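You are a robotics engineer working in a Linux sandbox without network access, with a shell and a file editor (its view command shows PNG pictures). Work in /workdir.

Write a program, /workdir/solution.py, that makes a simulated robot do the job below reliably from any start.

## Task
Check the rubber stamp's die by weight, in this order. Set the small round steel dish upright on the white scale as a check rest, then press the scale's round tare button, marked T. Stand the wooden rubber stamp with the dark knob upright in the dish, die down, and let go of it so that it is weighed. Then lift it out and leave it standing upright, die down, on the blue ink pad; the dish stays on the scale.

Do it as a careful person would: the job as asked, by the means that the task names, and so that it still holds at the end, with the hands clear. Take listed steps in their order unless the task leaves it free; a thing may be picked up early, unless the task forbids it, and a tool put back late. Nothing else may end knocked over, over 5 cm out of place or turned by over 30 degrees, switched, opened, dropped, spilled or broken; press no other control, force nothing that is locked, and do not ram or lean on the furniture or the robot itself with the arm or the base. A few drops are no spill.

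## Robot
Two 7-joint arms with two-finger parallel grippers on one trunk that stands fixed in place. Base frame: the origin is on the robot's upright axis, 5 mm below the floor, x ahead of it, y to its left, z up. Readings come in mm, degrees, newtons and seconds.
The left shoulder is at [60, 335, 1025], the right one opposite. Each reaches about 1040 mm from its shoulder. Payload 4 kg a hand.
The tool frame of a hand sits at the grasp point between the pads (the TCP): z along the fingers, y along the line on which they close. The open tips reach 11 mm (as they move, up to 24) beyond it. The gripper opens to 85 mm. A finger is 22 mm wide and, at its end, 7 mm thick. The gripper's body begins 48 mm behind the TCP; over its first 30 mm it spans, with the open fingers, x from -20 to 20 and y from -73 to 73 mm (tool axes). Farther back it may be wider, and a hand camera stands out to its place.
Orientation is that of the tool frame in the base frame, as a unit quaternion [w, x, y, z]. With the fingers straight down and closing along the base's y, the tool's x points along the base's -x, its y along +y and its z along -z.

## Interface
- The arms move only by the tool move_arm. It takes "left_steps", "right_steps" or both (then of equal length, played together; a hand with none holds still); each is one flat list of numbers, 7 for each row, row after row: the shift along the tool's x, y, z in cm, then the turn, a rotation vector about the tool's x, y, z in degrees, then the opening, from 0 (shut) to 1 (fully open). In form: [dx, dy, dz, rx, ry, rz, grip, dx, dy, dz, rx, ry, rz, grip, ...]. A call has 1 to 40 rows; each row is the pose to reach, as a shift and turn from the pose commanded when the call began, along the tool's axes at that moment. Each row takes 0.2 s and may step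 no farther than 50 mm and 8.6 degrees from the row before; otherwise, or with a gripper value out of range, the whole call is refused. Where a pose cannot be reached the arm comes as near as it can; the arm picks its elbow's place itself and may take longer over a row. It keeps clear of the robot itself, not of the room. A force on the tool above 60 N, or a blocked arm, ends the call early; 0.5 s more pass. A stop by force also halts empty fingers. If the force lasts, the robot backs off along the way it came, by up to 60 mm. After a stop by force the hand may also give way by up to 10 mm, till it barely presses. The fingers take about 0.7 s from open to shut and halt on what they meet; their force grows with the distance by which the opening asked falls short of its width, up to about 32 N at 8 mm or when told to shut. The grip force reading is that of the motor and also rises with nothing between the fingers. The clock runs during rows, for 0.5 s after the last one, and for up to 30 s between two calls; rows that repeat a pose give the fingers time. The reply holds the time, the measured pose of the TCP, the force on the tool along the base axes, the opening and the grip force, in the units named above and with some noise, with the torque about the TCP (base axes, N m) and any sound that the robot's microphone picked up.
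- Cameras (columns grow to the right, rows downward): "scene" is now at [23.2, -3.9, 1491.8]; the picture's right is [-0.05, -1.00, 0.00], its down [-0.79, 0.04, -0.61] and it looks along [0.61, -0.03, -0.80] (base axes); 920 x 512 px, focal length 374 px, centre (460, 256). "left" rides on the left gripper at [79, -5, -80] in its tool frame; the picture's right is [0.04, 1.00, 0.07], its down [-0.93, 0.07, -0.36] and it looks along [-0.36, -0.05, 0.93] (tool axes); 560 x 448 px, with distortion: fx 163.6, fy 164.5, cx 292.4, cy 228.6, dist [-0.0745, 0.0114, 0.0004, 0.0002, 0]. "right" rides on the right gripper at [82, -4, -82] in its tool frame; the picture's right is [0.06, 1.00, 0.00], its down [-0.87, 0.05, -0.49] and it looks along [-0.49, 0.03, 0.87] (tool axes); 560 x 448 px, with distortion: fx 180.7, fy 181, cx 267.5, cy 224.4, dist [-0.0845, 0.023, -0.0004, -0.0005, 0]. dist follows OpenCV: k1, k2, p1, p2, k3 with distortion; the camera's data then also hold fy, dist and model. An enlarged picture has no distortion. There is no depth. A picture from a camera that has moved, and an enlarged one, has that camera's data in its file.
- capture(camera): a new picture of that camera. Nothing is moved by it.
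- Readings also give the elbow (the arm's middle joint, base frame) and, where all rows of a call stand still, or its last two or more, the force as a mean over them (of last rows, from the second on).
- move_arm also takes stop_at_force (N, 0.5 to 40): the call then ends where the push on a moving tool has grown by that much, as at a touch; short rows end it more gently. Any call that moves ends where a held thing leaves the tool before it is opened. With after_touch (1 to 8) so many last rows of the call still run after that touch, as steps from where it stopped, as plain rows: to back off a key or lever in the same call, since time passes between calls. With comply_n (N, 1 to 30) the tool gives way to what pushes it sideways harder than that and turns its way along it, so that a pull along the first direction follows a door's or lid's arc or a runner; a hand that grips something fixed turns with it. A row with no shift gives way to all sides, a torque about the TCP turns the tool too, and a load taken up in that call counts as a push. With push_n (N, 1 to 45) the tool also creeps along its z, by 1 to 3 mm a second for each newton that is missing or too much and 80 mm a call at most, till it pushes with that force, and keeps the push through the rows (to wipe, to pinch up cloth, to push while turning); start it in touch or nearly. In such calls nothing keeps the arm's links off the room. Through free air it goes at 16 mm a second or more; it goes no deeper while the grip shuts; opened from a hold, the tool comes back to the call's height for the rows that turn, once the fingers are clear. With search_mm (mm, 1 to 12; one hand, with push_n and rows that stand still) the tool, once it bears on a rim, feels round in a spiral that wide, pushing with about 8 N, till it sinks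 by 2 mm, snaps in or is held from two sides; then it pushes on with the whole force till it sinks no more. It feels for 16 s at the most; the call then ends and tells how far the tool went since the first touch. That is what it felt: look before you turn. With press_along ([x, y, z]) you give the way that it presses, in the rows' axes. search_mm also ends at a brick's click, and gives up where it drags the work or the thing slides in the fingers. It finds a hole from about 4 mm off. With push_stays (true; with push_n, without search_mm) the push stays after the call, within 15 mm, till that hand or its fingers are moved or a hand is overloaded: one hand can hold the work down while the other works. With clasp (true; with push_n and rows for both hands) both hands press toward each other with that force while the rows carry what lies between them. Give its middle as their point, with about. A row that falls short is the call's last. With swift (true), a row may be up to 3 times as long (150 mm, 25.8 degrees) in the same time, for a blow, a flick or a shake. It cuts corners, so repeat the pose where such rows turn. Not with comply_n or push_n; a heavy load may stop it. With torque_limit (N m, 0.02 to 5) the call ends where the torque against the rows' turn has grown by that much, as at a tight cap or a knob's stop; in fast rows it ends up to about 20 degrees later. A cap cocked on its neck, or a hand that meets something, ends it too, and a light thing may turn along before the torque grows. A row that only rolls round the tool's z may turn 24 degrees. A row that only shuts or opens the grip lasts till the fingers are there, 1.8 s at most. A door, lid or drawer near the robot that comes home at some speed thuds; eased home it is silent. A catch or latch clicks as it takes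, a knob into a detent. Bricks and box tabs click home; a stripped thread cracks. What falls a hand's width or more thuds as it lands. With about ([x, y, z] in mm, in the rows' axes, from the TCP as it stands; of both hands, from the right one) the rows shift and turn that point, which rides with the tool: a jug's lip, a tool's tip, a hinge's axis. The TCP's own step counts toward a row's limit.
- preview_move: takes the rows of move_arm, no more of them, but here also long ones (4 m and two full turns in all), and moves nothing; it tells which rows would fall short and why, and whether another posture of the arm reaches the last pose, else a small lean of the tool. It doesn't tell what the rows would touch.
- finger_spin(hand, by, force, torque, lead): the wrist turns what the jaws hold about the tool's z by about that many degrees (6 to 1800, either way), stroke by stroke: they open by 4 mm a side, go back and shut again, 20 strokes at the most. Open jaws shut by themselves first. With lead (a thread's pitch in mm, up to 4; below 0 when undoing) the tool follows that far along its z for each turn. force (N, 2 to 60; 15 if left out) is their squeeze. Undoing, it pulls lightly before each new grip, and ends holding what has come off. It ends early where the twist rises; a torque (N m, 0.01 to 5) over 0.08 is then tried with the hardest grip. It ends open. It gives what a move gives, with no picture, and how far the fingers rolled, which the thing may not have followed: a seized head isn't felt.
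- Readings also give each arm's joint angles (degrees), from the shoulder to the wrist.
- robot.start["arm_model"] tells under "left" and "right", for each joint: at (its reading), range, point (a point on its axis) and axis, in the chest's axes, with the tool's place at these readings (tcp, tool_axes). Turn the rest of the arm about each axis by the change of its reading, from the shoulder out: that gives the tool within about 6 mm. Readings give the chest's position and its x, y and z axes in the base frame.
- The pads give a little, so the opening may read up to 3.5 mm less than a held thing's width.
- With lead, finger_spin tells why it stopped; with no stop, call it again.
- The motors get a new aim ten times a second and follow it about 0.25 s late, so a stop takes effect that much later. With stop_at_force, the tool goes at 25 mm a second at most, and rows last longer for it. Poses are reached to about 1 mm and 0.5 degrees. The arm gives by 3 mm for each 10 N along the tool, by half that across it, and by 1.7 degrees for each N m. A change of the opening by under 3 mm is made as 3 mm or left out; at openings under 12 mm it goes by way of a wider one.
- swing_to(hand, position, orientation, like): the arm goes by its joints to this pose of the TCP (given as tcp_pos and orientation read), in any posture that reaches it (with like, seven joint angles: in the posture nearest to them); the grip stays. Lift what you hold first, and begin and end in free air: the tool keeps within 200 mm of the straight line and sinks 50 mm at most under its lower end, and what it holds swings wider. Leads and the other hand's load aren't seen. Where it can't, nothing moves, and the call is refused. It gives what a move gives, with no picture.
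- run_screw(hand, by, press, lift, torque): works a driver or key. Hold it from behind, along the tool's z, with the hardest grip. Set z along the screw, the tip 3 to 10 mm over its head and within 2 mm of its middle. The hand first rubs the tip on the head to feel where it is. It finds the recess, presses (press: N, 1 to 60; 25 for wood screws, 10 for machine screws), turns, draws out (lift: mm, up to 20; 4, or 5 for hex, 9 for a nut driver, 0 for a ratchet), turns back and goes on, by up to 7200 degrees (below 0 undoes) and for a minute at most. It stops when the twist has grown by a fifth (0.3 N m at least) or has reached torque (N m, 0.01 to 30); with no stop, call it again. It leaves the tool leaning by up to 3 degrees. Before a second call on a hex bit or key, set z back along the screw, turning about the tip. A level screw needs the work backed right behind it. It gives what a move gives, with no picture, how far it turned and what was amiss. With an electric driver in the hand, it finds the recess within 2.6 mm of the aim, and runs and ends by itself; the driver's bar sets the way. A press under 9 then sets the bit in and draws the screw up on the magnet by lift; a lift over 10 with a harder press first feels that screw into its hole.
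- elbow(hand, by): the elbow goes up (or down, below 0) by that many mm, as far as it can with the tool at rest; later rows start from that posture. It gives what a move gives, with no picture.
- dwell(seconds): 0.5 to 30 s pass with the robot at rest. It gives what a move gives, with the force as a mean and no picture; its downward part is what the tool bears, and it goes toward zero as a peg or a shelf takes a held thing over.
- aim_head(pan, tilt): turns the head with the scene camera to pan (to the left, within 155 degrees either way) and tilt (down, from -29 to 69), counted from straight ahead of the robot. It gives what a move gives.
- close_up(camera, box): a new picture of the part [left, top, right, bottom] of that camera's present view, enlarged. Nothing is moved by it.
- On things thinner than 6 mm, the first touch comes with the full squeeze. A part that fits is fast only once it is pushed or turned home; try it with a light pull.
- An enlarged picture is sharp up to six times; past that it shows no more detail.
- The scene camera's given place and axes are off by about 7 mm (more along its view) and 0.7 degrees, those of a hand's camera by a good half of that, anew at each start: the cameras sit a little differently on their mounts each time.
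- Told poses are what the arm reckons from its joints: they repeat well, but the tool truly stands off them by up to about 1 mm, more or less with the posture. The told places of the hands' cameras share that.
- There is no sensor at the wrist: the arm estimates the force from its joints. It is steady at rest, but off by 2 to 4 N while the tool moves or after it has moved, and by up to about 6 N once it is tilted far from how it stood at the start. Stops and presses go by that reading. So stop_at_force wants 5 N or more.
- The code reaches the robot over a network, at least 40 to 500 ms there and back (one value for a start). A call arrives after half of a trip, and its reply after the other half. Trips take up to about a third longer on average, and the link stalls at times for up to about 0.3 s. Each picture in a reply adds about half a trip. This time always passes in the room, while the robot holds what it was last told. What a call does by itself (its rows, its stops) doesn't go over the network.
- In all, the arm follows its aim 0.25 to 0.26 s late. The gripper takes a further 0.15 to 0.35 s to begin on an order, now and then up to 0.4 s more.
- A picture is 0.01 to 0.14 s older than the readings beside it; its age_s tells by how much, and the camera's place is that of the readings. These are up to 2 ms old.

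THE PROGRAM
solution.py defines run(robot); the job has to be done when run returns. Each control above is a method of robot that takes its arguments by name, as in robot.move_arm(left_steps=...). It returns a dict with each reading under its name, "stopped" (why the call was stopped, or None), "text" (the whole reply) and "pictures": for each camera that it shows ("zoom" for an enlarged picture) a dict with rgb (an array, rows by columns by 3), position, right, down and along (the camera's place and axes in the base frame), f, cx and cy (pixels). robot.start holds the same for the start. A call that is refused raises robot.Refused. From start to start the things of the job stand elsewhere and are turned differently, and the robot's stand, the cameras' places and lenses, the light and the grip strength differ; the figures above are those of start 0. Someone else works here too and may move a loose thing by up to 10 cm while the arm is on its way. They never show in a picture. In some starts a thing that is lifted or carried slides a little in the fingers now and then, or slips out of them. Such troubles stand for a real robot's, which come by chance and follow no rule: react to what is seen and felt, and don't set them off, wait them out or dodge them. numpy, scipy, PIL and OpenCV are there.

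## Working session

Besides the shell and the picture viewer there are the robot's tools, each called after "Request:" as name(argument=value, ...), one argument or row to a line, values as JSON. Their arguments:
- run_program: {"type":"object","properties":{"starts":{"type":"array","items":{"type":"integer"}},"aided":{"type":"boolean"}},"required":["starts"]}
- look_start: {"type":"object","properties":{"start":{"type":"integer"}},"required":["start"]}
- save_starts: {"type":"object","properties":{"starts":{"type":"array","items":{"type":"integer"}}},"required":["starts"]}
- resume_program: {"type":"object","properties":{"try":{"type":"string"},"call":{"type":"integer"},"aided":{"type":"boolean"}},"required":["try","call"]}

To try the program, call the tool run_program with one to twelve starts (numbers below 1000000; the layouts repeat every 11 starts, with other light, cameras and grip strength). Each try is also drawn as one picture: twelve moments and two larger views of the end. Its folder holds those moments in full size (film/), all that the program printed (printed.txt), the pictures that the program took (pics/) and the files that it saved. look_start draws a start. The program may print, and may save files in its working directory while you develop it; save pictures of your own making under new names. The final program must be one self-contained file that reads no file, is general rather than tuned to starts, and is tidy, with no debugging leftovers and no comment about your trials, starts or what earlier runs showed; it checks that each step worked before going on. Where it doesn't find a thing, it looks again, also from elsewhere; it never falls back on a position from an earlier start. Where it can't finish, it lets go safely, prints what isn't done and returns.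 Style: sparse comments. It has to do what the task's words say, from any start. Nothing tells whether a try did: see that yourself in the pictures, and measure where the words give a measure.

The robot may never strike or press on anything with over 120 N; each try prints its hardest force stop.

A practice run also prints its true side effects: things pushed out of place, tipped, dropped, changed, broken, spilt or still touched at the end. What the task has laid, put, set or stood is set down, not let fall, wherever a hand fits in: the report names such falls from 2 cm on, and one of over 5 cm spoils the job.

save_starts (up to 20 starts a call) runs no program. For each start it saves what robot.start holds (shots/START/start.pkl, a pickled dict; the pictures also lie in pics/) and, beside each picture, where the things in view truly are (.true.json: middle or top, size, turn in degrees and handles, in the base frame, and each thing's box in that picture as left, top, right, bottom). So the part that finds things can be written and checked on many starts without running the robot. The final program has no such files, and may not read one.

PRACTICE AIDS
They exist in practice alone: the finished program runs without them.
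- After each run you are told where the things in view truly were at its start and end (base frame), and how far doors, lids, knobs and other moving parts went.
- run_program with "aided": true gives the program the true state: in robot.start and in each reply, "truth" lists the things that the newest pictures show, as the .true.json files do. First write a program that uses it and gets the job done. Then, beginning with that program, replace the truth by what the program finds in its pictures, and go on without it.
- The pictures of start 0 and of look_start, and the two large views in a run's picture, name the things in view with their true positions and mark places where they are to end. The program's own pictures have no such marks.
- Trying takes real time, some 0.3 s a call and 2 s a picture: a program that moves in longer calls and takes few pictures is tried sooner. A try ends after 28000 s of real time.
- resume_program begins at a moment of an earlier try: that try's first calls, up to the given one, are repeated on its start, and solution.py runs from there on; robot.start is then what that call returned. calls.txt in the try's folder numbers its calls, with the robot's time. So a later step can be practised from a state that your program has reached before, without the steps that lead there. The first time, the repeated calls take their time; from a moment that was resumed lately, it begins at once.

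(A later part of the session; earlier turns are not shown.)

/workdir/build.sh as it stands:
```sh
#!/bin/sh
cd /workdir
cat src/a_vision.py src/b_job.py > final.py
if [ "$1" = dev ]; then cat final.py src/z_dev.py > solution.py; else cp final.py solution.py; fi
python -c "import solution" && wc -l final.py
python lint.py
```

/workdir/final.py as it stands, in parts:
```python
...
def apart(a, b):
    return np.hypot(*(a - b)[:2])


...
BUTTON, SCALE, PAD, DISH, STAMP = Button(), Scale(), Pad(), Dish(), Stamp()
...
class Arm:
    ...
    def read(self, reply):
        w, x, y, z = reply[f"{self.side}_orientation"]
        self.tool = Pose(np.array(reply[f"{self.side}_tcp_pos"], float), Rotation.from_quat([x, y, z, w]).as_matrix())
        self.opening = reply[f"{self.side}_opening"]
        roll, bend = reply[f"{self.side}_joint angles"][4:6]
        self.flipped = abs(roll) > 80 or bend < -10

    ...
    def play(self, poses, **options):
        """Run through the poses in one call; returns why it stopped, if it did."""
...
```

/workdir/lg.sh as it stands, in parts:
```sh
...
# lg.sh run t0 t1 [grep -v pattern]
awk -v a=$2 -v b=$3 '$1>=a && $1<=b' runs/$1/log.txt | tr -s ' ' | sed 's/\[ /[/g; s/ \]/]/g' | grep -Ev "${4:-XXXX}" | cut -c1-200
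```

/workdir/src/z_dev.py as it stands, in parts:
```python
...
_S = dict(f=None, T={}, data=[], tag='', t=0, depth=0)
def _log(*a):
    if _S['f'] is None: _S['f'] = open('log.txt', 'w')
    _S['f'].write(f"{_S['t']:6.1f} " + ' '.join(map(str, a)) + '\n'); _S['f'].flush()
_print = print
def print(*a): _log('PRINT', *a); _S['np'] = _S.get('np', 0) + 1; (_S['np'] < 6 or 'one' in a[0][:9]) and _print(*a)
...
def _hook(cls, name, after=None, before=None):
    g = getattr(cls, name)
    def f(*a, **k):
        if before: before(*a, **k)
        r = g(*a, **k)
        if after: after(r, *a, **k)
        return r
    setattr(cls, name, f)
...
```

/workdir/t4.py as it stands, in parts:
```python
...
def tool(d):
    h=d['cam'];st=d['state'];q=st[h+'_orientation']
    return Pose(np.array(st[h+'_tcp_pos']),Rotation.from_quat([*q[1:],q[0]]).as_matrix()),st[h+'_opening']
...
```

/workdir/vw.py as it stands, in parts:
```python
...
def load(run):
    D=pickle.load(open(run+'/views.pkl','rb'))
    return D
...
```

Request:
run_program(
  starts=[53,62,63,65,66,67,68,69,70,71,72,57],
  aided=true,
)

```text
start 53: the program ran to its end; ended at 441 s after 254 calls; force stops 0; side effects: none; picture: runs/012_start53/film.png
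truly, at the start (base frame, mm): steel thinner dish middle [696.0, -451.0, 778.0], turned 139.0 degrees; kitchen scale middle [654.0, -106.0, 767.0], turned -93.0 degrees; kitchen scale tare button middle [565.0, -156.0, 777.0], slid to -0.0 (shut 0.0, open 2.0); rubber stamp middle [677.0, 78.0, 797.0], turned 136.0 degrees; ink pad top [611.0, 255.0, 772.0], turned 9.0 degrees; ink pad middle [605.0, 291.0, 766.0], turned 9.0 degrees; rubber band middle [762.0, -628.0, 760.0]
truly, at the end (base frame, mm): steel thinner dish middle [662.0, -106.0, 796.0], turned 154.0 degrees; kitchen scale middle [654.0, -106.0, 767.0], turned -93.0 degrees; kitchen scale tare button middle [565.0, -156.0, 777.0], slid to -0.0 (shut 0.0, open 2.0); rubber stamp middle [610.0, 255.0, 811.0], turned -170.0 degrees; ink pad top [611.0, 255.0, 772.0], turned 9.0 degrees; ink pad middle [605.0, 291.0, 766.0], turned 9.0 degrees
truly, parts that move: kitchen scale tare button slides from 0 (shut) to 2 (open) mm: -0 at the start, -0 to 1.9 on the way, -0 at the end; left bench drawer slides from 0 (shut) to 320 (open) mm: 0 at the start, 0 to 0 on the way, 0 at the end
Setback: the dish has left its place on the scale
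Done.

start 62: the program ran to its end; ended at 297 s after 178 calls; force stops 0; side effects: none; picture: runs/012_start62/film.png
truly, at the start (base frame, mm): steel thinner dish middle [703.0, -302.0, 761.0], turned -20.0 degrees; kitchen scale middle [671.0, -62.0, 750.0], turned -6.0 degrees; rubber stamp middle [661.0, 163.0, 780.0], turned 78.0 degrees; ink pad top [741.0, 371.0, 755.0], turned 120.0 degrees
truly, at the end (base frame, mm): steel thinner dish middle [670.0, -54.0, 779.0], turned -1.0 degrees; kitchen scale middle [671.0, -62.0, 750.0], turned -6.0 degrees; kitchen scale tare button middle [716.0, -154.0, 760.0], slid to -0.0 (shut 0.0, open 2.0); rubber stamp middle [744.0, 372.0, 794.0], turned 120.0 degrees; ink pad top [741.0, 371.0, 755.0], turned 120.0 degrees
truly, parts that move: kitchen scale tare button slides from 0 (shut) to 2 (open) mm: -0 at the start, -0 to 1 on the way, -0 at the end; left bench drawer slides from 0 (shut) to 320 (open) mm: 0 at the start, 0 to 0 on the way, 0 at the end
Done.

start 63: the program ran to its end; ended at 392 s after 209 calls; force stops 0; side effects: none; picture: runs/012_start63/film.png
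truly, at the start (base frame, mm): steel thinner dish middle [628.0, -378.0, 779.0], turned 77.0 degrees; kitchen scale middle [665.0, -16.0, 768.0], turned -85.0 degrees; kitchen scale tare button middle [584.0, -78.0, 778.0], slid to -0.0 (shut 0.0, open 2.0); rubber stamp middle [733.0, 264.0, 798.0], turned 120.0 degrees; ink pad top [615.0, 398.0, 773.0], turned -103.0 degrees; ink pad middle [650.0, 390.0, 767.0], turned -103.0 degrees; checked cloth middle [858.0, -163.0, 761.0], its own corners [[814.0, -33.0, 761.0], [814.0, -301.0, 761.0], [789.0, -275.0, 763.0], [836.0, -19.0, 762.0]], 50% lying open
truly, at the end (base frame, mm): steel thinner dish middle [675.0, -14.0, 797.0], turned 109.0 degrees; kitchen scale middle [665.0, -16.0, 768.0], turned -85.0 degrees; kitchen scale tare button middle [584.0, -78.0, 778.0], slid to -0.0 (shut 0.0, open 2.0); rubber stamp middle [618.0, 398.0, 812.0], turned 78.0 degrees; ink pad top [616.0, 398.0, 773.0], turned -103.0 degrees; ink pad middle [651.0, 390.0, 767.0], turned -103.0 degrees
truly, parts that move: kitchen scale tare button slides from 0 (shut) to 2 (open) mm: -0 at the start, -0 to 1.7 on the way, -0 at the end; left bench drawer slides from 0 (shut) to 320 (open) mm: 0 at the start, 0 to 0 on the way, 0 at the end
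Setback: the stamp slipped out of the fingers
Done.

start 65: the program ran to its end; ended at 276 s after 175 calls; force stops 0; side effects: none; picture: runs/012_start65/film.png
truly, at the start (base frame, mm): steel thinner dish middle [697.0, -225.0, 776.0], turned -170.0 degrees; kitchen scale middle [681.0, -25.0, 765.0], turned -25.0 degrees; kitchen scale tare button middle [695.0, -127.0, 775.0], slid to -0.0 (shut 0.0, open 2.0); rubber stamp middle [727.0, 234.0, 795.0], turned -112.0 degrees; ink pad top [614.0, 465.0, 770.0], turned 176.0 degrees; ink pad middle [611.0, 429.0, 764.0], turned 176.0 degrees; left bench drawer middle [715.0, 180.0, 602.0], slid to 0.0 (shut 0.0, open 320.0)
truly, at the end (base frame, mm): steel thinner dish middle [686.0, -20.0, 794.0], turned -148.0 degrees; kitchen scale middle [681.0, -25.0, 765.0], turned -25.0 degrees; kitchen scale tare button middle [695.0, -127.0, 775.0], slid to -0.0 (shut 0.0, open 2.0); rubber stamp middle [613.0, 465.0, 809.0], turned 178.0 degrees; ink pad top [614.0, 465.0, 770.0], turned 176.0 degrees; ink pad middle [611.0, 429.0, 764.0], turned 176.0 degrees
truly, parts that move: kitchen scale tare button slides from 0 (shut) to 2 (open) mm: -0 at the start, -0 to 1.7 on the way, -0 at the end; left bench drawer slides from 0 (shut) to 320 (open) mm: 0 at the start, 0 to 0 on the way, 0 at the end
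Done.

start 66: the program ran to its end; ended at 496 s after 257 calls; force stops 0; side effects: none; picture: runs/012_start66/film.png
truly, at the start (base frame, mm): steel thinner dish middle [647.0, -511.0, 775.0], turned -57.0 degrees; kitchen scale middle [661.0, -125.0, 764.0], turned -90.0 degrees; kitchen scale tare button middle [575.0, -180.0, 774.0], slid to -0.0 (shut 0.0, open 2.0); rubber stamp middle [574.0, 107.0, 794.0], turned 100.0 degrees; ink pad top [676.0, 427.0, 769.0], turned 87.0 degrees; checked cloth middle [823.0, -191.0, 758.0], its own corners [[790.0, -59.0, 758.0], [769.0, -326.0, 758.0], [745.0, -297.0, 759.0], [813.0, -46.0, 759.0]], 50% lying open; rubber band middle [707.0, -665.0, 757.0]; rubber band middle [722.0, -692.0, 756.0]
truly, at the end (base frame, mm): steel thinner dish middle [669.0, -125.0, 793.0], turned -14.0 degrees; kitchen scale middle [661.0, -125.0, 764.0], turned -90.0 degrees; kitchen scale tare button middle [575.0, -180.0, 774.0], slid to -0.0 (shut 0.0, open 2.0); rubber stamp middle [678.0, 426.0, 808.0], turned 87.0 degrees; ink pad top [676.0, 427.0, 769.0], turned 87.0 degrees; ink pad middle [641.0, 429.0, 763.0], turned 87.0 degrees
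truly, parts that move: kitchen scale tare button slides from 0 (shut) to 2 (open) mm: -0 at the start, -0 to 1.7 on the way, -0 at the end; left bench drawer slides from 0 (shut) to 320 (open) mm: 0 at the start, 0 to 0 on the way, 0 at the end
Setback: the stamp slipped out of the fingers
Setback: the stamp slipped out of the fingers
Done.

start 67: the program ran to its end; ended at 297 s after 180 calls; force stops 0; side effects: none; picture: runs/012_start67/film.png
truly, at the start (base frame, mm): steel thinner dish middle [742.0, -510.0, 777.0], turned -11.0 degrees; kitchen scale middle [638.0, -187.0, 766.0], turned 76.0 degrees; kitchen scale tare button middle [735.0, -155.0, 776.0], slid to -0.0 (shut 0.0, open 2.0); rubber stamp middle [686.0, -25.0, 796.0], turned 15.0 degrees; ink pad top [635.0, 206.0, 771.0], turned -123.0 degrees; ink pad middle [665.0, 186.0, 765.0], turned -123.0 degrees
truly, at the end (base frame, mm): steel thinner dish middle [632.0, -186.0, 795.0], turned 21.0 degrees; kitchen scale middle [638.0, -187.0, 766.0], turned 76.0 degrees; rubber stamp middle [634.0, 207.0, 810.0], turned 57.0 degrees; ink pad top [635.0, 206.0, 771.0], turned -123.0 degrees; ink pad middle [665.0, 186.0, 765.0], turned -123.0 degrees
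truly, parts that move: kitchen scale tare button slides from 0 (shut) to 2 (open) mm: -0 at the start, -0 to 0.3 on the way, -0 at the end; left bench drawer slides from 0 (shut) to 320 (open) mm: 0 at the start, 0 to 0 on the way, 0 at the end; press lamp switch turns from -12 (shut) to 12 (open) degrees: -12 at the start, -12 to -12 on the way, -12 at the end
Done.

start 68: the program ran to its end; ended at 375 s after 175 calls; force stops 0; side effects: none; picture: runs/012_start68/film.png
truly, at the start (base frame, mm): steel thinner dish middle [789.0, -289.0, 762.0], turned 119.0 degrees; kitchen scale middle [692.0, -49.0, 750.0], turned -90.0 degrees; kitchen scale tare button middle [605.0, -103.0, 761.0], slid to -0.0 (shut 0.0, open 2.0); rubber stamp middle [676.0, 266.0, 780.0], turned 46.0 degrees; ink pad top [749.0, 600.0, 755.0], turned 84.0 degrees; wooden ink paddle middle [719.0, -869.0, 857.0], turned -86.0 degrees; paddle tin middle [690.0, -871.0, 796.0], turned -86.0 degrees; ink pad middle [713.0, 604.0, 749.0], turned 84.0 degrees
truly, at the end (base frame, mm): steel thinner dish middle [671.0, -40.0, 780.0], turned 137.0 degrees; kitchen scale middle [692.0, -49.0, 750.0], turned -90.0 degrees; kitchen scale tare button middle [605.0, -103.0, 761.0], slid to -0.0 (shut 0.0, open 2.0); rubber stamp middle [748.0, 599.0, 795.0], turned 83.0 degrees; ink pad top [749.0, 600.0, 756.0], turned 84.0 degrees
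truly, parts that move: kitchen scale tare button slides from 0 (shut) to 2 (open) mm: -0 at the start, -0 to 0.3 on the way, -0 at the end; left bench drawer slides from 0 (shut) to 320 (open) mm: 0 at the start, 0 to 0 on the way, 0 at the end
Done.

start 69: the program ran to its end; ended at 467 s after 261 calls; force stops 0; side effects: none; picture: runs/012_start69/film.png
truly, at the start (base frame, mm): steel thinner dish middle [805.0, -356.0, 778.0], turned -37.0 degrees; kitchen scale middle [655.0, -26.0, 767.0], turned 27.0 degrees; kitchen scale tare button middle [742.0, -78.0, 777.0], slid to -0.0 (shut 0.0, open 2.0); rubber stamp middle [608.0, 406.0, 797.0], turned -137.0 degrees; ink pad top [674.0, 569.0, 772.0], turned 76.0 degrees; ink pad middle [639.0, 577.0, 766.0], turned 76.0 degrees
truly, at the end (base frame, mm): steel thinner dish middle [652.0, -19.0, 796.0], turned -4.0 degrees; kitchen scale middle [655.0, -26.0, 767.0], turned 27.0 degrees; kitchen scale tare button middle [742.0, -78.0, 777.0], slid to -0.0 (shut 0.0, open 2.0); rubber stamp middle [674.0, 568.0, 811.0], turned -105.0 degrees; ink pad top [674.0, 569.0, 772.0], turned 76.0 degrees
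truly, parts that move: kitchen scale tare button slides from 0 (shut) to 2 (open) mm: -0 at the start, -0 to 1.1 on the way, -0 at the end; left bench drawer slides from 0 (shut) to 320 (open) mm: 0 at the start, 0 to 0 on the way, 0 at the end
Setback: the dish is no longer where it was
Setback: the stamp slipped out of the fingers
Setback: the stamp slipped out of the fingers
Done.

start 70: the program ran to its end; ended at 300 s after 193 calls; force stops 0; side effects: none; picture: runs/012_start70/film.png
truly, at the start (base frame, mm): steel thinner dish middle [821.0, -362.0, 777.0], turned 0.0 degrees; kitchen scale middle [708.0, -26.0, 766.0], turned 159.0 degrees; kitchen scale tare button middle [688.0, 74.0, 776.0], slid to -0.0 (shut 0.0, open 2.0); rubber stamp middle [641.0, 209.0, 796.0], turned 25.0 degrees; ink pad top [602.0, 269.0, 771.0], turned 21.0 degrees; ink pad middle [589.0, 303.0, 765.0], turned 21.0 degrees; wooden ink paddle middle [704.0, -935.0, 872.0], turned -83.0 degrees; left bench drawer middle [671.0, 115.0, 603.0], slid to 0.0 (shut 0.0, open 320.0); paddle tin middle [675.0, -939.0, 812.0], turned -83.0 degrees
truly, at the end (base frame, mm): steel thinner dish middle [705.0, -37.0, 795.0], turned -7.0 degrees; kitchen scale middle [708.0, -26.0, 766.0], turned 159.0 degrees; kitchen scale tare button middle [688.0, 74.0, 776.0], slid to -0.0 (shut 0.0, open 2.0); rubber stamp middle [601.0, 269.0, 810.0], turned 21.0 degrees; ink pad top [602.0, 269.0, 771.0], turned 21.0 degrees; ink pad middle [589.0, 303.0, 765.0], turned 21.0 degrees
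truly, parts that move: kitchen scale tare button slides from 0 (shut) to 2 (open) mm: -0 at the start, -0 to 0.9 on the way, -0 at the end; left bench drawer slides from 0 (shut) to 320 (open) mm: 0 at the start, 0 to 0 on the way, 0 at the end; press lamp switch turns from -12 (shut) to 12 (open) degrees: -12 at the start, -12 to -12 on the way, -12 at the end
Setback: the dish is no longer where it was
Done.

start 71: the program ran to its end; ended at 297 s after 175 calls; force stops 0; side effects: none; picture: runs/012_start71/film.png
truly, at the start (base frame, mm): steel thinner dish middle [720.0, -408.0, 768.0], turned 27.0 degrees; kitchen scale middle [794.0, -10.0, 757.0], turned -66.0 degrees; kitchen scale tare button middle [738.0, -94.0, 767.0], slid to -0.0 (shut 0.0, open 2.0); rubber stamp middle [631.0, 233.0, 786.0], turned -122.0 degrees; ink pad top [651.0, 435.0, 761.0], turned 125.0 degrees; ink pad middle [622.0, 414.0, 756.0], turned 125.0 degrees
truly, at the end (base frame, mm): steel thinner dish middle [802.0, -9.0, 786.0], turned 91.0 degrees; kitchen scale middle [794.0, -9.0, 757.0], turned -66.0 degrees; kitchen scale tare button middle [738.0, -94.0, 767.0], slid to -0.0 (shut 0.0, open 2.0); rubber stamp middle [649.0, 436.0, 801.0], turned -54.0 degrees; ink pad top [651.0, 435.0, 762.0], turned 125.0 degrees; ink pad middle [622.0, 414.0, 756.0], turned 125.0 degrees
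truly, parts that move: kitchen scale tare button slides from 0 (shut) to 2 (open) mm: -0 at the start, -0 to 0.5 on the way, -0 at the end; left bench drawer slides from 0 (shut) to 320 (open) mm: 0 at the start, 0 to 0 on the way, 0 at the end
Done.

start 72: the program ran to its end; ended at 311 s after 175 calls; force stops 0; side effects: none; picture: runs/012_start72/film.png
truly, at the start (base frame, mm): steel thinner dish middle [760.0, -346.0, 766.0], turned 7.0 degrees; kitchen scale middle [776.0, 24.0, 756.0], turned -154.0 degrees; kitchen scale tare button middle [689.0, 77.0, 765.0], slid to -0.0 (shut 0.0, open 2.0); rubber stamp middle [749.0, 305.0, 785.0], turned -132.0 degrees; ink pad top [668.0, 354.0, 760.0], turned 65.0 degrees; ink pad middle [635.0, 369.0, 754.0], turned 65.0 degrees
truly, at the end (base frame, mm): steel thinner dish middle [781.0, 17.0, 785.0], turned 68.0 degrees; kitchen scale middle [776.0, 23.0, 756.0], turned -155.0 degrees; kitchen scale tare button middle [689.0, 78.0, 765.0], slid to -0.0 (shut 0.0, open 2.0); rubber stamp middle [667.0, 354.0, 799.0], turned -115.0 degrees; ink pad top [668.0, 354.0, 760.0], turned 65.0 degrees; ink pad middle [635.0, 369.0, 754.0], turned 65.0 degrees
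truly, parts that move: kitchen scale tare button slides from 0 (shut) to 2 (open) mm: -0 at the start, -0 to 1.5 on the way, -0 at the end; left bench drawer slides from 0 (shut) to 320 (open) mm: 0 at the start, 0 to 0 on the way, 0 at the end
Done.

start 57: the program ran to its end; ended at 369 s after 175 calls; force stops 0; side effects: none; picture: runs/012_start57/film.png
truly, at the start (base frame, mm): steel thinner dish middle [789.0, -289.0, 762.0], turned 119.0 degrees; kitchen scale middle [692.0, -49.0, 750.0], turned -90.0 degrees; kitchen scale tare button middle [605.0, -103.0, 761.0], slid to -0.0 (shut 0.0, open 2.0); rubber stamp middle [676.0, 266.0, 780.0], turned 46.0 degrees; ink pad top [749.0, 600.0, 755.0], turned 84.0 degrees; wooden ink paddle middle [719.0, -869.0, 857.0], turned -86.0 degrees; paddle tin middle [690.0, -871.0, 796.0], turned -86.0 degrees
truly, at the end (base frame, mm): steel thinner dish middle [676.0, -32.0, 780.0], turned 135.0 degrees; kitchen scale middle [692.0, -49.0, 750.0], turned -90.0 degrees; kitchen scale tare button middle [605.0, -103.0, 761.0], slid to -0.0 (shut 0.0, open 2.0); rubber stamp middle [748.0, 599.0, 795.0], turned 83.0 degrees; ink pad top [749.0, 600.0, 756.0], turned 84.0 degrees
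truly, parts that move: kitchen scale tare button slides from 0 (shut) to 2 (open) mm: -0 at the start, -0 to 2 on the way, -0 at the end; left bench drawer slides from 0 (shut) to 320 (open) mm: 0 at the start, 0 to 0 on the way, 0 at the end
Done.
```

```bash
cd /workdir && cat > ev.py <<'EOF'
import sys,vw,glob,numpy as np,re
# events: true motions between consecutive views
for d in sys.argv[1:]:
  for d in sorted(glob.glob('runs/'+d)):
    D=vw.load(d); last={}; print('==',d[5:])
    for i,e in enumerate(D):
        for n in ('steel thinner dish','rubber stamp','kitchen scale','ink pad_top'):
            t=e['truth'].get(n)
            if not t: continue
            c=np.array(t.get('centre',t.get('top')))
            if n in last and np.linalg.norm(c-last[n])>3 and not (e['tag'] in('aim',) or D[i-1]['tag']=='aim' and (t.get('tilt') or 0)<3 and np.hypot(*(c-last[n])[:2])<12 or i+1<len(D) and D[i+1]['tag']=='aim'):
                print(f"  #{i} {D[i-1]['tag']} -> {e['tag']}: {n} {last[n]} -> {c} tilt {t.get('tilt')}")
            last[n]=c
EOF
python ev.py 012_start53 012_start57 012_start68 012_start63 012_start66 012_start69; for s in 63 66 69; do grep -B3 "PRINT Setback: the stamp" runs/012_start$s/log.txt | tr -s ' ' | sed 's/J \[.*\] E \[[^]]*\]//' | cut -c1-170; done; for d in runs/012_start*; do echo "$(basename $d) $(grep ' cal ' $d/log.txt | tr -s ' ' | sed 's/\[ /[/g; s/^ *[0-9.]* cal \(.\)[a-z]*/\1/' | tr '\n' ' ') || $(grep -E 'TRI' $d/log.txt | sed -E 's/.*err \[ *(\S+) +(\S+) +([-0-9.]+) *\]/\3/; s/.*NONE.*/N/' | sort -g | sed -n '1p;$p' | tr '\n' ' ') $(grep -c 'TRI.*NONE' $d/log.txt)"; done
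```

```text
== 012_start53
  #32 inspect dish -> confirm tare button: steel thinner dish [ 662. -108.  796.] -> [613. -97. 796.] tilt 0
== 012_start57
  #33 confirm tare button -> shows_zero: steel thinner dish [701. -48. 780.] -> [676. -31. 780.] tilt 0
== 012_start68
  #32 inspect dish -> confirm tare button: steel thinner dish [700. -48. 780.] -> [671. -40. 780.] tilt 0
== 012_start63
  #58 confirm stamp -> inspect scale: rubber stamp [733. 264. 798.] -> [691. 151. 798.] tilt 0
== 012_start66
  #74 confirm stamp -> inspect ink pad: rubber stamp [ 670. -126.  816.] -> [585.  23. 770.] tilt 91
  #94 confirm stamp -> inspect ink pad: rubber stamp [589.  69. 794.] -> [604. 219. 794.] tilt 0
== 012_start69
  #17 inspect dish -> confirm dish: steel thinner dish [ 805. -356.  778.] -> [ 735. -322.  778.] tilt 0
  #67 confirm stamp -> inspect scale: rubber stamp [608. 406. 797.] -> [591. 410. 797.] tilt 0
  #84 confirm stamp -> inspect scale: rubber stamp [591. 410. 797.] -> [620. 130. 797.] tilt 0
 198.8 carry
 200.5 mo l 4 [732.5 263.1 856. ] [ 0 20 0] o 27.5  
 203.6 mo l 25 [704.6 138. 853.1] [-15 20 0] o 0.0  row 12 (left hand): the held thing left the tool; the commanded pose is now the 
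 203.6 PRINT Setback: the stamp slipped out of the fingers
 289.0 carry
 291.1 mo l 7 [ 668.6 -125. 895.6] [-15 20 0] o 27.6  
 295.0 mo l 40 [671.9 64.7 852.3] [-15 20 0] o 0.0  row 17 (left hand): the held thing left the tool; the commanded pose is now the 
 295.0 PRINT Setback: the stamp slipped out of the fingers
--
 407.3 carry
 408.9 mo l 4 [588. 70.5 853.8] [-60 20 0] o 27.6  
 412.6 mo l 32 [627.8 234.5 853.9] [-20 20 0] o 0.0  row 16 (left hand): the held thing left the tool; the commanded pose is now the 
 412.6 PRINT Setback: the stamp slipped out of the fingers
 230.0 carry
 231.5 mo l 4 [606. 405.9 855.8] [-15 20 0] o 20.4  
 232.1 mo l 37 [606.2 405.8 855.9] [-15 20 0] o 0.0  row 1 (left hand): the held thing left the tool; the commanded pose is now the 
 232.1 PRINT Setback: the stamp slipped out of the fingers
--
 283.7 carry
 285.2 mo l 4 [589.8 409.5 857.4] [-15 20 0] o 27.7  
 291.2 mo l 38 [630.9 115.9 862.5] [-18 20 0] o 0.0  row 27 (left hand): the held thing left the tool; the commanded pose is now the 
 291.2 PRINT Setback: the stamp slipped out of the fingers
012_start53 r [0.8 -1.1 2.6] r [0.7 -1.5 2.2] r [0.8 -1.3 2. ] l [-1. 0.9 9.1] l [-1.1 1.1 9. ] l [-1.2 1.1 8.9]  || -1.6 3.1  0
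012_start57 r [0. -4.8 6.4] r [-0. -4.5 6.5] r [0. -4.6 6.3] l [-0.7 -1. -3. ] l [-0.6 -0.9 -2.7] l [-0.7 -0.8 -2.8]  || -2.5 5.3  0
012_start62 r [-1.2 -4.7 0.7] r [-0.7 -4.6 0.6] r [-0.8 -4.4 0.3] l [-1.1 -4.8 3. ] l [-0.8 -4.5 2.9] l [-1.1 -4.5 2.6]  || -1.8 4.5  0
012_start63 r [1. -0.4 7.9] r [1.4 -0.2 7.9] r [1.1 -0.3 7.4] l [-2.1 -4.5 7.5] l [-2.1 -4.5 7.4] l [-2.2 -4.7 7.4]  || -2.3 4.2  0
012_start65 r [4.9 -0.7 -6.4] r [4.9 -0.6 -6.4] r [4.8 -0.5 -6.4] l [3.4 -1.6 -4. ] l [3.4 -1.6 -3.4] l [3.4 -1.5 -3.1]  || -4.2 2.8  0
012_start66 r [-1.3 -3.9 0.1] r [-1.4 -4. -0.1] r [-1.4 -4.2 -0.2] l [1.6 -2.7 2. ] l [2.2 -2.7 2. ] l [2. -2.7 2. ]  || -1.2 7.  0
012_start67 r [-0.4 -5.4 -1.4] r [-0.4 -5.4 -1.8] r [-0.5 -5.5 -1.9] l [4.6 0.9 -3.5] l [4.6 0.8 -3.9] l [4.7 0.8 -3.7]  || -2.9 2.  0
012_start68 r [0.3 -5.7 -5.3] r [-0.1 -5.3 -6.2] r [-0.1 -5.3 -6.2] l [-1.9 0.3 0.9] l [-1.9 0.7 0.7] l [-1.6 0.5 0.6]  || -2.5 3.8  0
012_start69 r [-1.5 1.3 2.3] r [-1.5 1.3 2.1] r [-1.6 1.3 2.2] l [1.8 -3. 4. ] l [2.1 -2.8 3.5] l [2.2 -2.9 3.4]  || -3.2 6.1  0
012_start70 r [7.1 -5.6 -5.5] r [6.9 -5.4 -5.2] r [6.9 -5.5 -5.3] l [-0.4 -3.5 -3.3] l [-0. -3.8 -3.7] l [-0.2 -3.8 -3.4]  || -3.1 0.8  0
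012_start71 r [4.3 -2. 5.5] r [3.6 -2.5 5.2] r [3.9 -2.5 5.5] l [-0.1 -1.7 7.3] l [0. -1.5 7.1] l [-0.2 -1.6 7.1]  || -2.7 4.7  0
012_start72 l [-3.4 -0.2 0.6] l [-3.4 0.3 0.3] r [5. -0.2 0.3] r [4.8 -0.2 0.3] r [4.8 -0.1 0.2] l [-3.5 0.1 0.4]  || -2.8 1.6  0
```

```bash
cd /workdir && cat > src/z_drop.py <<'EOF'
# ---- practice only: let go of the load once at an awkward place
import os as _os
_R = np.random.default_rng(int.from_bytes(_os.urandom(4), 'big'))
_SC = [(1, 'end', 75, 130), (2, 'end', 0, 25), (2, 'end', 20, 50), (2, 'end', 40, 70), (2, 'end', 80, 125), (3, 'start', 15, 70), (3, 'end', 25, 70)]
_D = dict(sc=_SC[_R.integers(len(_SC))], n=0, done=False)
_hook(Job, 'carry', before=lambda *a: _D.update(n=_D['n'] + 1))
_fo = Arm.follow
def _follow(self, poses):
    k, ref, lo, hi = _D['sc']
    if _S['tag'] == 'carry' and _D['n'] >= k and not _D['done'] and self.held is (DISH if k == 1 else STAMP) and apart(poses[0].at, poses[-1].at) > 60:
        _D['done'] = True
        d = _R.uniform(lo, hi); r = poses[-1 if ref == 'end' else 0].at
        i = int(np.argmin([abs(apart(p.at, r) - d) for p in poses]))
        _fo(self, poses[:i + 1])
        _print('TEST let go', _D['sc'][:2], round(d)); _log('TEST let go', _D['sc'], d)
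        self.robot.move_arm(**{self.side + '_steps': [0, 0, 0, 0, 0, 0, 0.6] * 4})
        self.read(self.robot.move_arm(**{self.side + '_steps': [*(self.tool.turn[2] * 4), 0, 0, 0, 0.6]}))
        self.play([self.tool] * 6)
    _fo(self, poses)
Arm.follow = _follow
EOF
sed -i 's/^if \[ "\$1" = dev \].*/case "$1" in dev) cat final.py src\/z_dev.py > solution.py;; drop) cat final.py src\/z_dev.py src\/z_drop.py > solution.py;; *) cp final.py solution.py;; esac/' build.sh && ./build.sh drop
```

```text
1060 final.py
NAME varied 318
NAME varied 316
NAME trouble 744
```

Request:
run_program(
  starts=[73,74,75,76,77,78,79,80,81,82,83,84],
  aided=true,
)

```text
start 73: the program ran to its end; ended at 412 s after 223 calls; force stops 0; side effects: none; picture: runs/013_start73/film.png
truly, at the start (base frame, mm): steel thinner dish middle [703.0, -302.0, 761.0], turned -20.0 degrees; kitchen scale middle [671.0, -62.0, 750.0], turned -6.0 degrees; kitchen scale tare button middle [716.0, -154.0, 760.0], slid to -0.0 (shut 0.0, open 2.0); rubber stamp middle [661.0, 163.0, 780.0], turned 78.0 degrees; ink pad top [741.0, 371.0, 755.0], turned 120.0 degrees
truly, at the end (base frame, mm): steel thinner dish middle [673.0, -53.0, 779.0], turned -3.0 degrees; kitchen scale middle [671.0, -62.0, 750.0], turned -6.0 degrees; kitchen scale tare button middle [716.0, -154.0, 760.0], slid to -0.0 (shut 0.0, open 2.0); rubber stamp middle [746.0, 371.0, 794.0], turned 120.0 degrees; ink pad top [741.0, 371.0, 755.0], turned 120.0 degrees
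truly, parts that move: kitchen scale tare button slides from 0 (shut) to 2 (open) mm: -0 at the start, -0 to 1.7 on the way, -0 at the end; left bench drawer slides from 0 (shut) to 320 (open) mm: 0 at the start, 0 to 0 on the way, 0 at the end
TEST let go (3, 'end') 60
Setback: the stamp slipped out of the fingers
Setback: the stamp slipped out of the fingers
Done.

start 74: the program ran to its end; ended at 434 s after 258 calls; force stops 0; side effects: none; picture: runs/013_start74/film.png
truly, at the start (base frame, mm): steel thinner dish middle [628.0, -378.0, 779.0], turned 77.0 degrees; kitchen scale middle [665.0, -16.0, 768.0], turned -85.0 degrees; kitchen scale tare button middle [584.0, -78.0, 778.0], slid to -0.0 (shut 0.0, open 2.0); rubber stamp middle [733.0, 264.0, 798.0], turned 120.0 degrees; ink pad top [615.0, 398.0, 773.0], turned -103.0 degrees; ink pad middle [650.0, 390.0, 767.0], turned -103.0 degrees; checked cloth middle [858.0, -163.0, 761.0], its own corners [[814.0, -33.0, 761.0], [814.0, -301.0, 761.0], [789.0, -275.0, 763.0], [836.0, -19.0, 762.0]], 50% lying open
truly, at the end (base frame, mm): steel thinner dish middle [674.0, -15.0, 797.0], turned 108.0 degrees; kitchen scale middle [665.0, -16.0, 768.0], turned -85.0 degrees; kitchen scale tare button middle [584.0, -78.0, 778.0], slid to -0.0 (shut 0.0, open 2.0); rubber stamp middle [614.0, 398.0, 812.0], turned 78.0 degrees; ink pad top [615.0, 398.0, 773.0], turned -103.0 degrees; ink pad middle [650.0, 390.0, 767.0], turned -103.0 degrees
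truly, parts that move: kitchen scale tare button slides from 0 (shut) to 2 (open) mm: -0 at the start, -0 to 0.4 on the way, -0 at the end; left bench drawer slides from 0 (shut) to 320 (open) mm: 0 at the start, 0 to 0 on the way, 0 at the end
TEST let go (2, 'end') 49
Setback: the stamp slipped out of the fingers
Setback: the left arm falls short
Done.

start 75: the program ran to its end; ended at 454 s after 264 calls; force stops 0; side effects: none; picture: runs/013_start75/film.png
truly, at the start (base frame, mm): steel thinner dish middle [696.0, -451.0, 778.0], turned 139.0 degrees; kitchen scale middle [654.0, -106.0, 767.0], turned -93.0 degrees; kitchen scale tare button middle [565.0, -156.0, 777.0], slid to -0.0 (shut 0.0, open 2.0); rubber stamp middle [677.0, 78.0, 797.0], turned 136.0 degrees; ink pad top [611.0, 255.0, 772.0], turned 9.0 degrees; ink pad middle [605.0, 291.0, 766.0], turned 9.0 degrees; left bench drawer middle [687.0, 80.0, 604.0], slid to 0.0 (shut 0.0, open 320.0); checked cloth middle [845.0, -147.0, 761.0], its own corners [[803.0, -17.0, 761.0], [800.0, -285.0, 760.0], [775.0, -259.0, 762.0], [825.0, -3.0, 762.0]], 50% lying open; rubber band middle [762.0, -628.0, 760.0]
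truly, at the end (base frame, mm): steel thinner dish middle [662.0, -108.0, 796.0], turned -177.0 degrees; kitchen scale middle [654.0, -106.0, 767.0], turned -93.0 degrees; kitchen scale tare button middle [565.0, -156.0, 777.0], slid to -0.0 (shut 0.0, open 2.0); rubber stamp middle [610.0, 256.0, 811.0], turned 8.0 degrees; ink pad top [611.0, 255.0, 772.0], turned 9.0 degrees; ink pad middle [605.0, 291.0, 766.0], turned 9.0 degrees
truly, parts that move: kitchen scale tare button slides from 0 (shut) to 2 (open) mm: -0 at the start, -0 to 1.6 on the way, -0 at the end; left bench drawer slides from 0 (shut) to 320 (open) mm: 0 at the start, 0 to 0 on the way, 0 at the end
Setback: the dish is no longer where it was
TEST let go (2, 'end') 47
Setback: the stamp slipped out of the fingers
Done.

start 76: the program ran to its end; ended at 501 s after 274 calls; force stops 0; side effects: ink pad was pushed out of place; picture: runs/013_start76/film.png
truly, at the start (base frame, mm): steel thinner dish middle [697.0, -225.0, 776.0], turned -170.0 degrees; kitchen scale middle [681.0, -25.0, 765.0], turned -25.0 degrees; kitchen scale tare button middle [695.0, -126.0, 775.0], slid to -0.0 (shut 0.0, open 2.0); rubber stamp middle [727.0, 234.0, 795.0], turned -112.0 degrees; ink pad top [614.0, 465.0, 770.0], turned 176.0 degrees; ink pad middle [611.0, 430.0, 764.0], turned 176.0 degrees
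truly, at the end (base frame, mm): steel thinner dish middle [684.0, -22.0, 794.0], turned -148.0 degrees; kitchen scale middle [681.0, -27.0, 765.0], turned -24.0 degrees; kitchen scale tare button middle [696.0, -128.0, 775.0], slid to -0.0 (shut 0.0, open 2.0); rubber stamp middle [621.0, 587.0, 809.0], turned 174.0 degrees; ink pad top [621.0, 587.0, 770.0], turned 173.0 degrees
truly, parts that move: kitchen scale tare button slides from 0 (shut) to 2 (open) mm: -0 at the start, -0 to 1.9 on the way, -0 at the end; left bench drawer slides from 0 (shut) to 320 (open) mm: 0 at the start, 0 to 0 on the way, 0 at the end
TEST let go (2, 'end') 45
Setback: the stamp slipped out of the fingers
Setback: the ink pad is no longer where it was
Setback: the stamp slipped out of the fingers
Done.

start 77: the program ran to its end; ended at 462 s after 249 calls; force stops 0; side effects: none; picture: runs/013_start77/film.png
truly, at the start (base frame, mm): steel thinner dish middle [648.0, -510.0, 775.0], turned -57.0 degrees; kitchen scale middle [661.0, -124.0, 764.0], turned -90.0 degrees; kitchen scale tare button middle [575.0, -179.0, 774.0], slid to -0.0 (shut 0.0, open 2.0); rubber stamp middle [574.0, 107.0, 794.0], turned 100.0 degrees; ink pad top [676.0, 427.0, 769.0], turned 87.0 degrees; rubber band middle [707.0, -664.0, 757.0]; rubber band middle [722.0, -691.0, 756.0]; checked cloth middle [823.0, -191.0, 758.0], its own corners [[790.0, -58.0, 758.0], [769.0, -325.0, 758.0], [746.0, -297.0, 759.0], [813.0, -45.0, 759.0]], 50% lying open
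truly, at the end (base frame, mm): steel thinner dish middle [668.0, -124.0, 793.0], turned -14.0 degrees; kitchen scale middle [661.0, -124.0, 764.0], turned -90.0 degrees; kitchen scale tare button middle [575.0, -179.0, 774.0], slid to -0.0 (shut 0.0, open 2.0); rubber stamp middle [676.0, 425.0, 808.0], turned 87.0 degrees; ink pad top [676.0, 427.0, 769.0], turned 87.0 degrees; ink pad middle [640.0, 429.0, 763.0], turned 87.0 degrees
truly, parts that move: kitchen scale tare button slides from 0 (shut) to 2 (open) mm: -0 at the start, -0 to 1.7 on the way, -0 at the end; left bench drawer slides from 0 (shut) to 320 (open) mm: 0 at the start, 0 to 0 on the way, 0 at the end
TEST let go (2, 'end') 23
Setback: the stamp slipped out of the fingers
Done.

start 78: the program ran to its end; ended at 626 s after 322 calls; force stops 0; side effects: none; picture: runs/013_start78/film.png
truly, at the start (base frame, mm): steel thinner dish middle [742.0, -510.0, 777.0], turned -11.0 degrees; kitchen scale middle [638.0, -187.0, 766.0], turned 76.0 degrees; rubber stamp middle [686.0, -25.0, 796.0], turned 15.0 degrees; ink pad top [635.0, 206.0, 771.0], turned -123.0 degrees; ink pad middle [665.0, 186.0, 765.0], turned -123.0 degrees
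truly, at the end (base frame, mm): steel thinner dish middle [631.0, -188.0, 795.0], turned 25.0 degrees; kitchen scale middle [638.0, -187.0, 766.0], turned 76.0 degrees; rubber stamp middle [635.0, 206.0, 810.0], turned -123.0 degrees; ink pad top [635.0, 206.0, 771.0], turned -123.0 degrees; ink pad middle [665.0, 186.0, 765.0], turned -123.0 degrees
truly, parts that move: kitchen scale tare button slides from 0 (shut) to 2 (open) mm: -0 at the start, -0 to 2 on the way, -0 at the end; left bench drawer slides from 0 (shut) to 320 (open) mm: 0 at the start, 0 to 0 on the way, 0 at the end
TEST let go (3, 'start') 36
Setback: the stamp slipped out of the fingers
Setback: nothing bears the stamp
Setback: nothing bears the stamp
Setback: the stamp slipped out of the fingers
Done.

start 79: the program ran to its end; ended at 890 s after 578 calls; force stops 0; side effects: stamp tipped; picture: runs/013_start79/film.png
truly, at the start (base frame, mm): steel thinner dish middle [789.0, -289.0, 762.0], turned 119.0 degrees; kitchen scale middle [692.0, -49.0, 750.0], turned -90.0 degrees; kitchen scale tare button middle [605.0, -103.0, 761.0], slid to -0.0 (shut 0.0, open 2.0); rubber stamp middle [676.0, 266.0, 780.0], turned 46.0 degrees; ink pad top [749.0, 600.0, 755.0], turned 84.0 degrees; ink pad middle [713.0, 604.0, 749.0], turned 84.0 degrees; left bench drawer middle [743.0, 182.0, 588.0], slid to 0.0 (shut 0.0, open 320.0)
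truly, at the end (base frame, mm): steel thinner dish middle [701.0, -48.0, 780.0], turned 39.0 degrees; kitchen scale middle [692.0, -49.0, 750.0], turned -90.0 degrees; kitchen scale tare button middle [605.0, -103.0, 761.0], slid to -0.0 (shut 0.0, open 2.0); rubber stamp middle [699.0, -48.0, 796.0], turned -23.0 degrees; ink pad top [749.0, 600.0, 755.0], turned 84.0 degrees
truly, parts that move: kitchen scale tare button slides from 0 (shut) to 2 (open) mm: -0 at the start, -0 to 2 on the way, -0 at the end; left bench drawer slides from 0 (shut) to 320 (open) mm: 0 at the start, 0 to 0 on the way, 0 at the end
TEST let go (2, 'end') 23
Setback: the stamp slipped out of the fingers
Setback: nothing bears the stamp
Setback: something is in the way of the stamp
Setback: the dish has left its place on the scale
Setback: something is in the way of the left hand
Not done: weigh the stamp in the dish; stand the stamp on the ink pad

start 80: the program ran to its end; ended at 394 s after 201 calls; force stops 0; side effects: none; picture: runs/013_start80/film.png
truly, at the start (base frame, mm): steel thinner dish middle [805.0, -356.0, 778.0], turned -37.0 degrees; kitchen scale middle [655.0, -26.0, 767.0], turned 27.0 degrees; kitchen scale tare button middle [742.0, -78.0, 777.0], slid to -0.0 (shut 0.0, open 2.0); rubber stamp middle [608.0, 406.0, 797.0], turned -137.0 degrees; ink pad top [674.0, 569.0, 772.0], turned 76.0 degrees; ink pad middle [639.0, 577.0, 766.0], turned 76.0 degrees
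truly, at the end (base frame, mm): steel thinner dish middle [653.0, -21.0, 796.0], turned -7.0 degrees; kitchen scale middle [655.0, -26.0, 767.0], turned 27.0 degrees; kitchen scale tare button middle [742.0, -78.0, 777.0], slid to -0.0 (shut 0.0, open 2.0); rubber stamp middle [673.0, 567.0, 811.0], turned -105.0 degrees; ink pad top [674.0, 569.0, 772.0], turned 76.0 degrees
truly, parts that move: kitchen scale tare button slides from 0 (shut) to 2 (open) mm: -0 at the start, -0 to -0 on the way, -0 at the end; left bench drawer slides from 0 (shut) to 320 (open) mm: 0 at the start, 0 to 0 on the way, 0 at the end
TEST let go (1, 'end') 106
Setback: the dish slipped out of the fingers
Done.

start 81: the program ran to its end; ended at 872 s after 518 calls; force stops 0; side effects: none; picture: runs/013_start81/film.png
truly, at the start (base frame, mm): steel thinner dish middle [821.0, -362.0, 777.0], turned 0.0 degrees; kitchen scale middle [708.0, -26.0, 766.0], turned 159.0 degrees; kitchen scale tare button middle [688.0, 74.0, 776.0], slid to -0.0 (shut 0.0, open 2.0); rubber stamp middle [641.0, 209.0, 796.0], turned 25.0 degrees; ink pad top [602.0, 269.0, 771.0], turned 21.0 degrees; ink pad middle [589.0, 303.0, 765.0], turned 21.0 degrees
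truly, at the end (base frame, mm): steel thinner dish middle [706.0, -35.0, 795.0], turned 10.0 degrees; kitchen scale middle [709.0, -26.0, 766.0], turned 158.0 degrees; kitchen scale tare button middle [689.0, 74.0, 776.0], slid to -0.0 (shut 0.0, open 2.0); rubber stamp middle [707.0, -34.0, 818.0], turned 161.0 degrees; ink pad top [602.0, 269.0, 771.0], turned 21.0 degrees; ink pad middle [589.0, 303.0, 765.0], turned 21.0 degrees
truly, parts that move: kitchen scale tare button slides from 0 (shut) to 2 (open) mm: -0 at the start, -0 to -0 on the way, -0 at the end; left bench drawer slides from 0 (shut) to 320 (open) mm: 0 at the start, 0 to 0 on the way, 0 at the end; press lamp switch turns from -12 (shut) to 12 (open) degrees: -12 at the start, -12 to -12 on the way, -12 at the end
TEST let go (2, 'end') 90
Setback: the stamp slipped out of the fingers
Setback: the scale does not register the stamp
Setback: the scale does not register the stamp
Setback: the scale does not register the stamp
Setback: the scale does not register the stamp
Not done: weigh the stamp in the dish; stand the stamp on the ink pad

start 82: the program ran to its end; ended at 588 s after 356 calls; force stops 0; side effects: none; picture: runs/013_start82/film.png
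truly, at the start (base frame, mm): steel thinner dish middle [720.0, -408.0, 768.0], turned 27.0 degrees; kitchen scale middle [794.0, -10.0, 757.0], turned -66.0 degrees; kitchen scale tare button middle [738.0, -94.0, 767.0], slid to -0.0 (shut 0.0, open 2.0); rubber stamp middle [631.0, 233.0, 786.0], turned -122.0 degrees; ink pad top [651.0, 435.0, 761.0], turned 125.0 degrees; ink pad middle [622.0, 414.0, 756.0], turned 125.0 degrees
truly, at the end (base frame, mm): steel thinner dish middle [803.0, -7.0, 786.0], turned 86.0 degrees; kitchen scale middle [795.0, -10.0, 757.0], turned -66.0 degrees; kitchen scale tare button middle [738.0, -94.0, 767.0], slid to -0.0 (shut 0.0, open 2.0); rubber stamp middle [649.0, 437.0, 801.0], turned -54.0 degrees; ink pad top [651.0, 435.0, 762.0], turned 125.0 degrees; ink pad middle [622.0, 414.0, 756.0], turned 125.0 degrees
truly, parts that move: kitchen scale tare button slides from 0 (shut) to 2 (open) mm: -0 at the start, -0 to 1.3 on the way, -0 at the end; left bench drawer slides from 0 (shut) to 320 (open) mm: 0 at the start, 0 to 0 on the way, 0 at the end
Setback: the dish slipped out of the fingers
TEST let go (2, 'end') 43
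Setback: the stamp slipped out of the fingers
Setback: the stamp keeps toppling
Done.

start 83: the program ran to its end; ended at 756 s after 358 calls; force stops 0; side effects: none; picture: runs/013_start83/film.png
truly, at the start (base frame, mm): steel thinner dish middle [760.0, -346.0, 766.0], turned 7.0 degrees; kitchen scale middle [776.0, 24.0, 756.0], turned -154.0 degrees; kitchen scale tare button middle [689.0, 77.0, 765.0], slid to -0.0 (shut 0.0, open 2.0); rubber stamp middle [749.0, 305.0, 785.0], turned -132.0 degrees; ink pad top [668.0, 354.0, 760.0], turned 65.0 degrees; ink pad middle [635.0, 369.0, 754.0], turned 65.0 degrees; left bench drawer middle [718.0, 155.0, 592.0], slid to 0.0 (shut 0.0, open 320.0)
truly, at the end (base frame, mm): steel thinner dish middle [781.0, 18.0, 785.0], turned 69.0 degrees; kitchen scale middle [776.0, 24.0, 756.0], turned -154.0 degrees; kitchen scale tare button middle [689.0, 77.0, 765.0], slid to -0.0 (shut 0.0, open 2.0); rubber stamp middle [666.0, 353.0, 799.0], turned -116.0 degrees; ink pad top [668.0, 354.0, 760.0], turned 65.0 degrees; ink pad middle [635.0, 369.0, 754.0], turned 65.0 degrees
truly, parts that move: kitchen scale tare button slides from 0 (shut) to 2 (open) mm: -0 at the start, -0 to -0 on the way, -0 at the end; left bench drawer slides from 0 (shut) to 320 (open) mm: 0 at the start, 0 to 0 on the way, 0 at the end
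TEST let go (3, 'start') 50
Setback: the stamp slipped out of the fingers
Done.

start 84: the program ran to its end; ended at 406 s after 244 calls; force stops 0; side effects: none; picture: runs/013_start84/film.png
truly, at the start (base frame, mm): steel thinner dish middle [703.0, -302.0, 761.0], turned -20.0 degrees; kitchen scale middle [671.0, -62.0, 750.0], turned -6.0 degrees; kitchen scale tare button middle [716.0, -154.0, 760.0], slid to -0.0 (shut 0.0, open 2.0); rubber stamp middle [661.0, 163.0, 780.0], turned 78.0 degrees; ink pad top [741.0, 371.0, 755.0], turned 120.0 degrees; ink pad middle [710.0, 353.0, 749.0], turned 120.0 degrees; wooden ink paddle middle [718.0, -908.0, 856.0], turned -86.0 degrees; paddle tin middle [689.0, -910.0, 796.0], turned -86.0 degrees
truly, at the end (base frame, mm): steel thinner dish middle [672.0, -53.0, 779.0], turned -3.0 degrees; kitchen scale middle [671.0, -62.0, 750.0], turned -6.0 degrees; kitchen scale tare button middle [716.0, -154.0, 760.0], slid to -0.0 (shut 0.0, open 2.0); rubber stamp middle [740.0, 372.0, 794.0], turned -60.0 degrees; ink pad top [741.0, 371.0, 755.0], turned 120.0 degrees
truly, parts that move: kitchen scale tare button slides from 0 (shut) to 2 (open) mm: -0 at the start, -0 to 0.5 on the way, -0 at the end; left bench drawer slides from 0 (shut) to 320 (open) mm: 0 at the start, 0 to 0 on the way, 0 at the end
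TEST let go (2, 'end') 43
Setback: the stamp slipped out of the fingers
Done.
```

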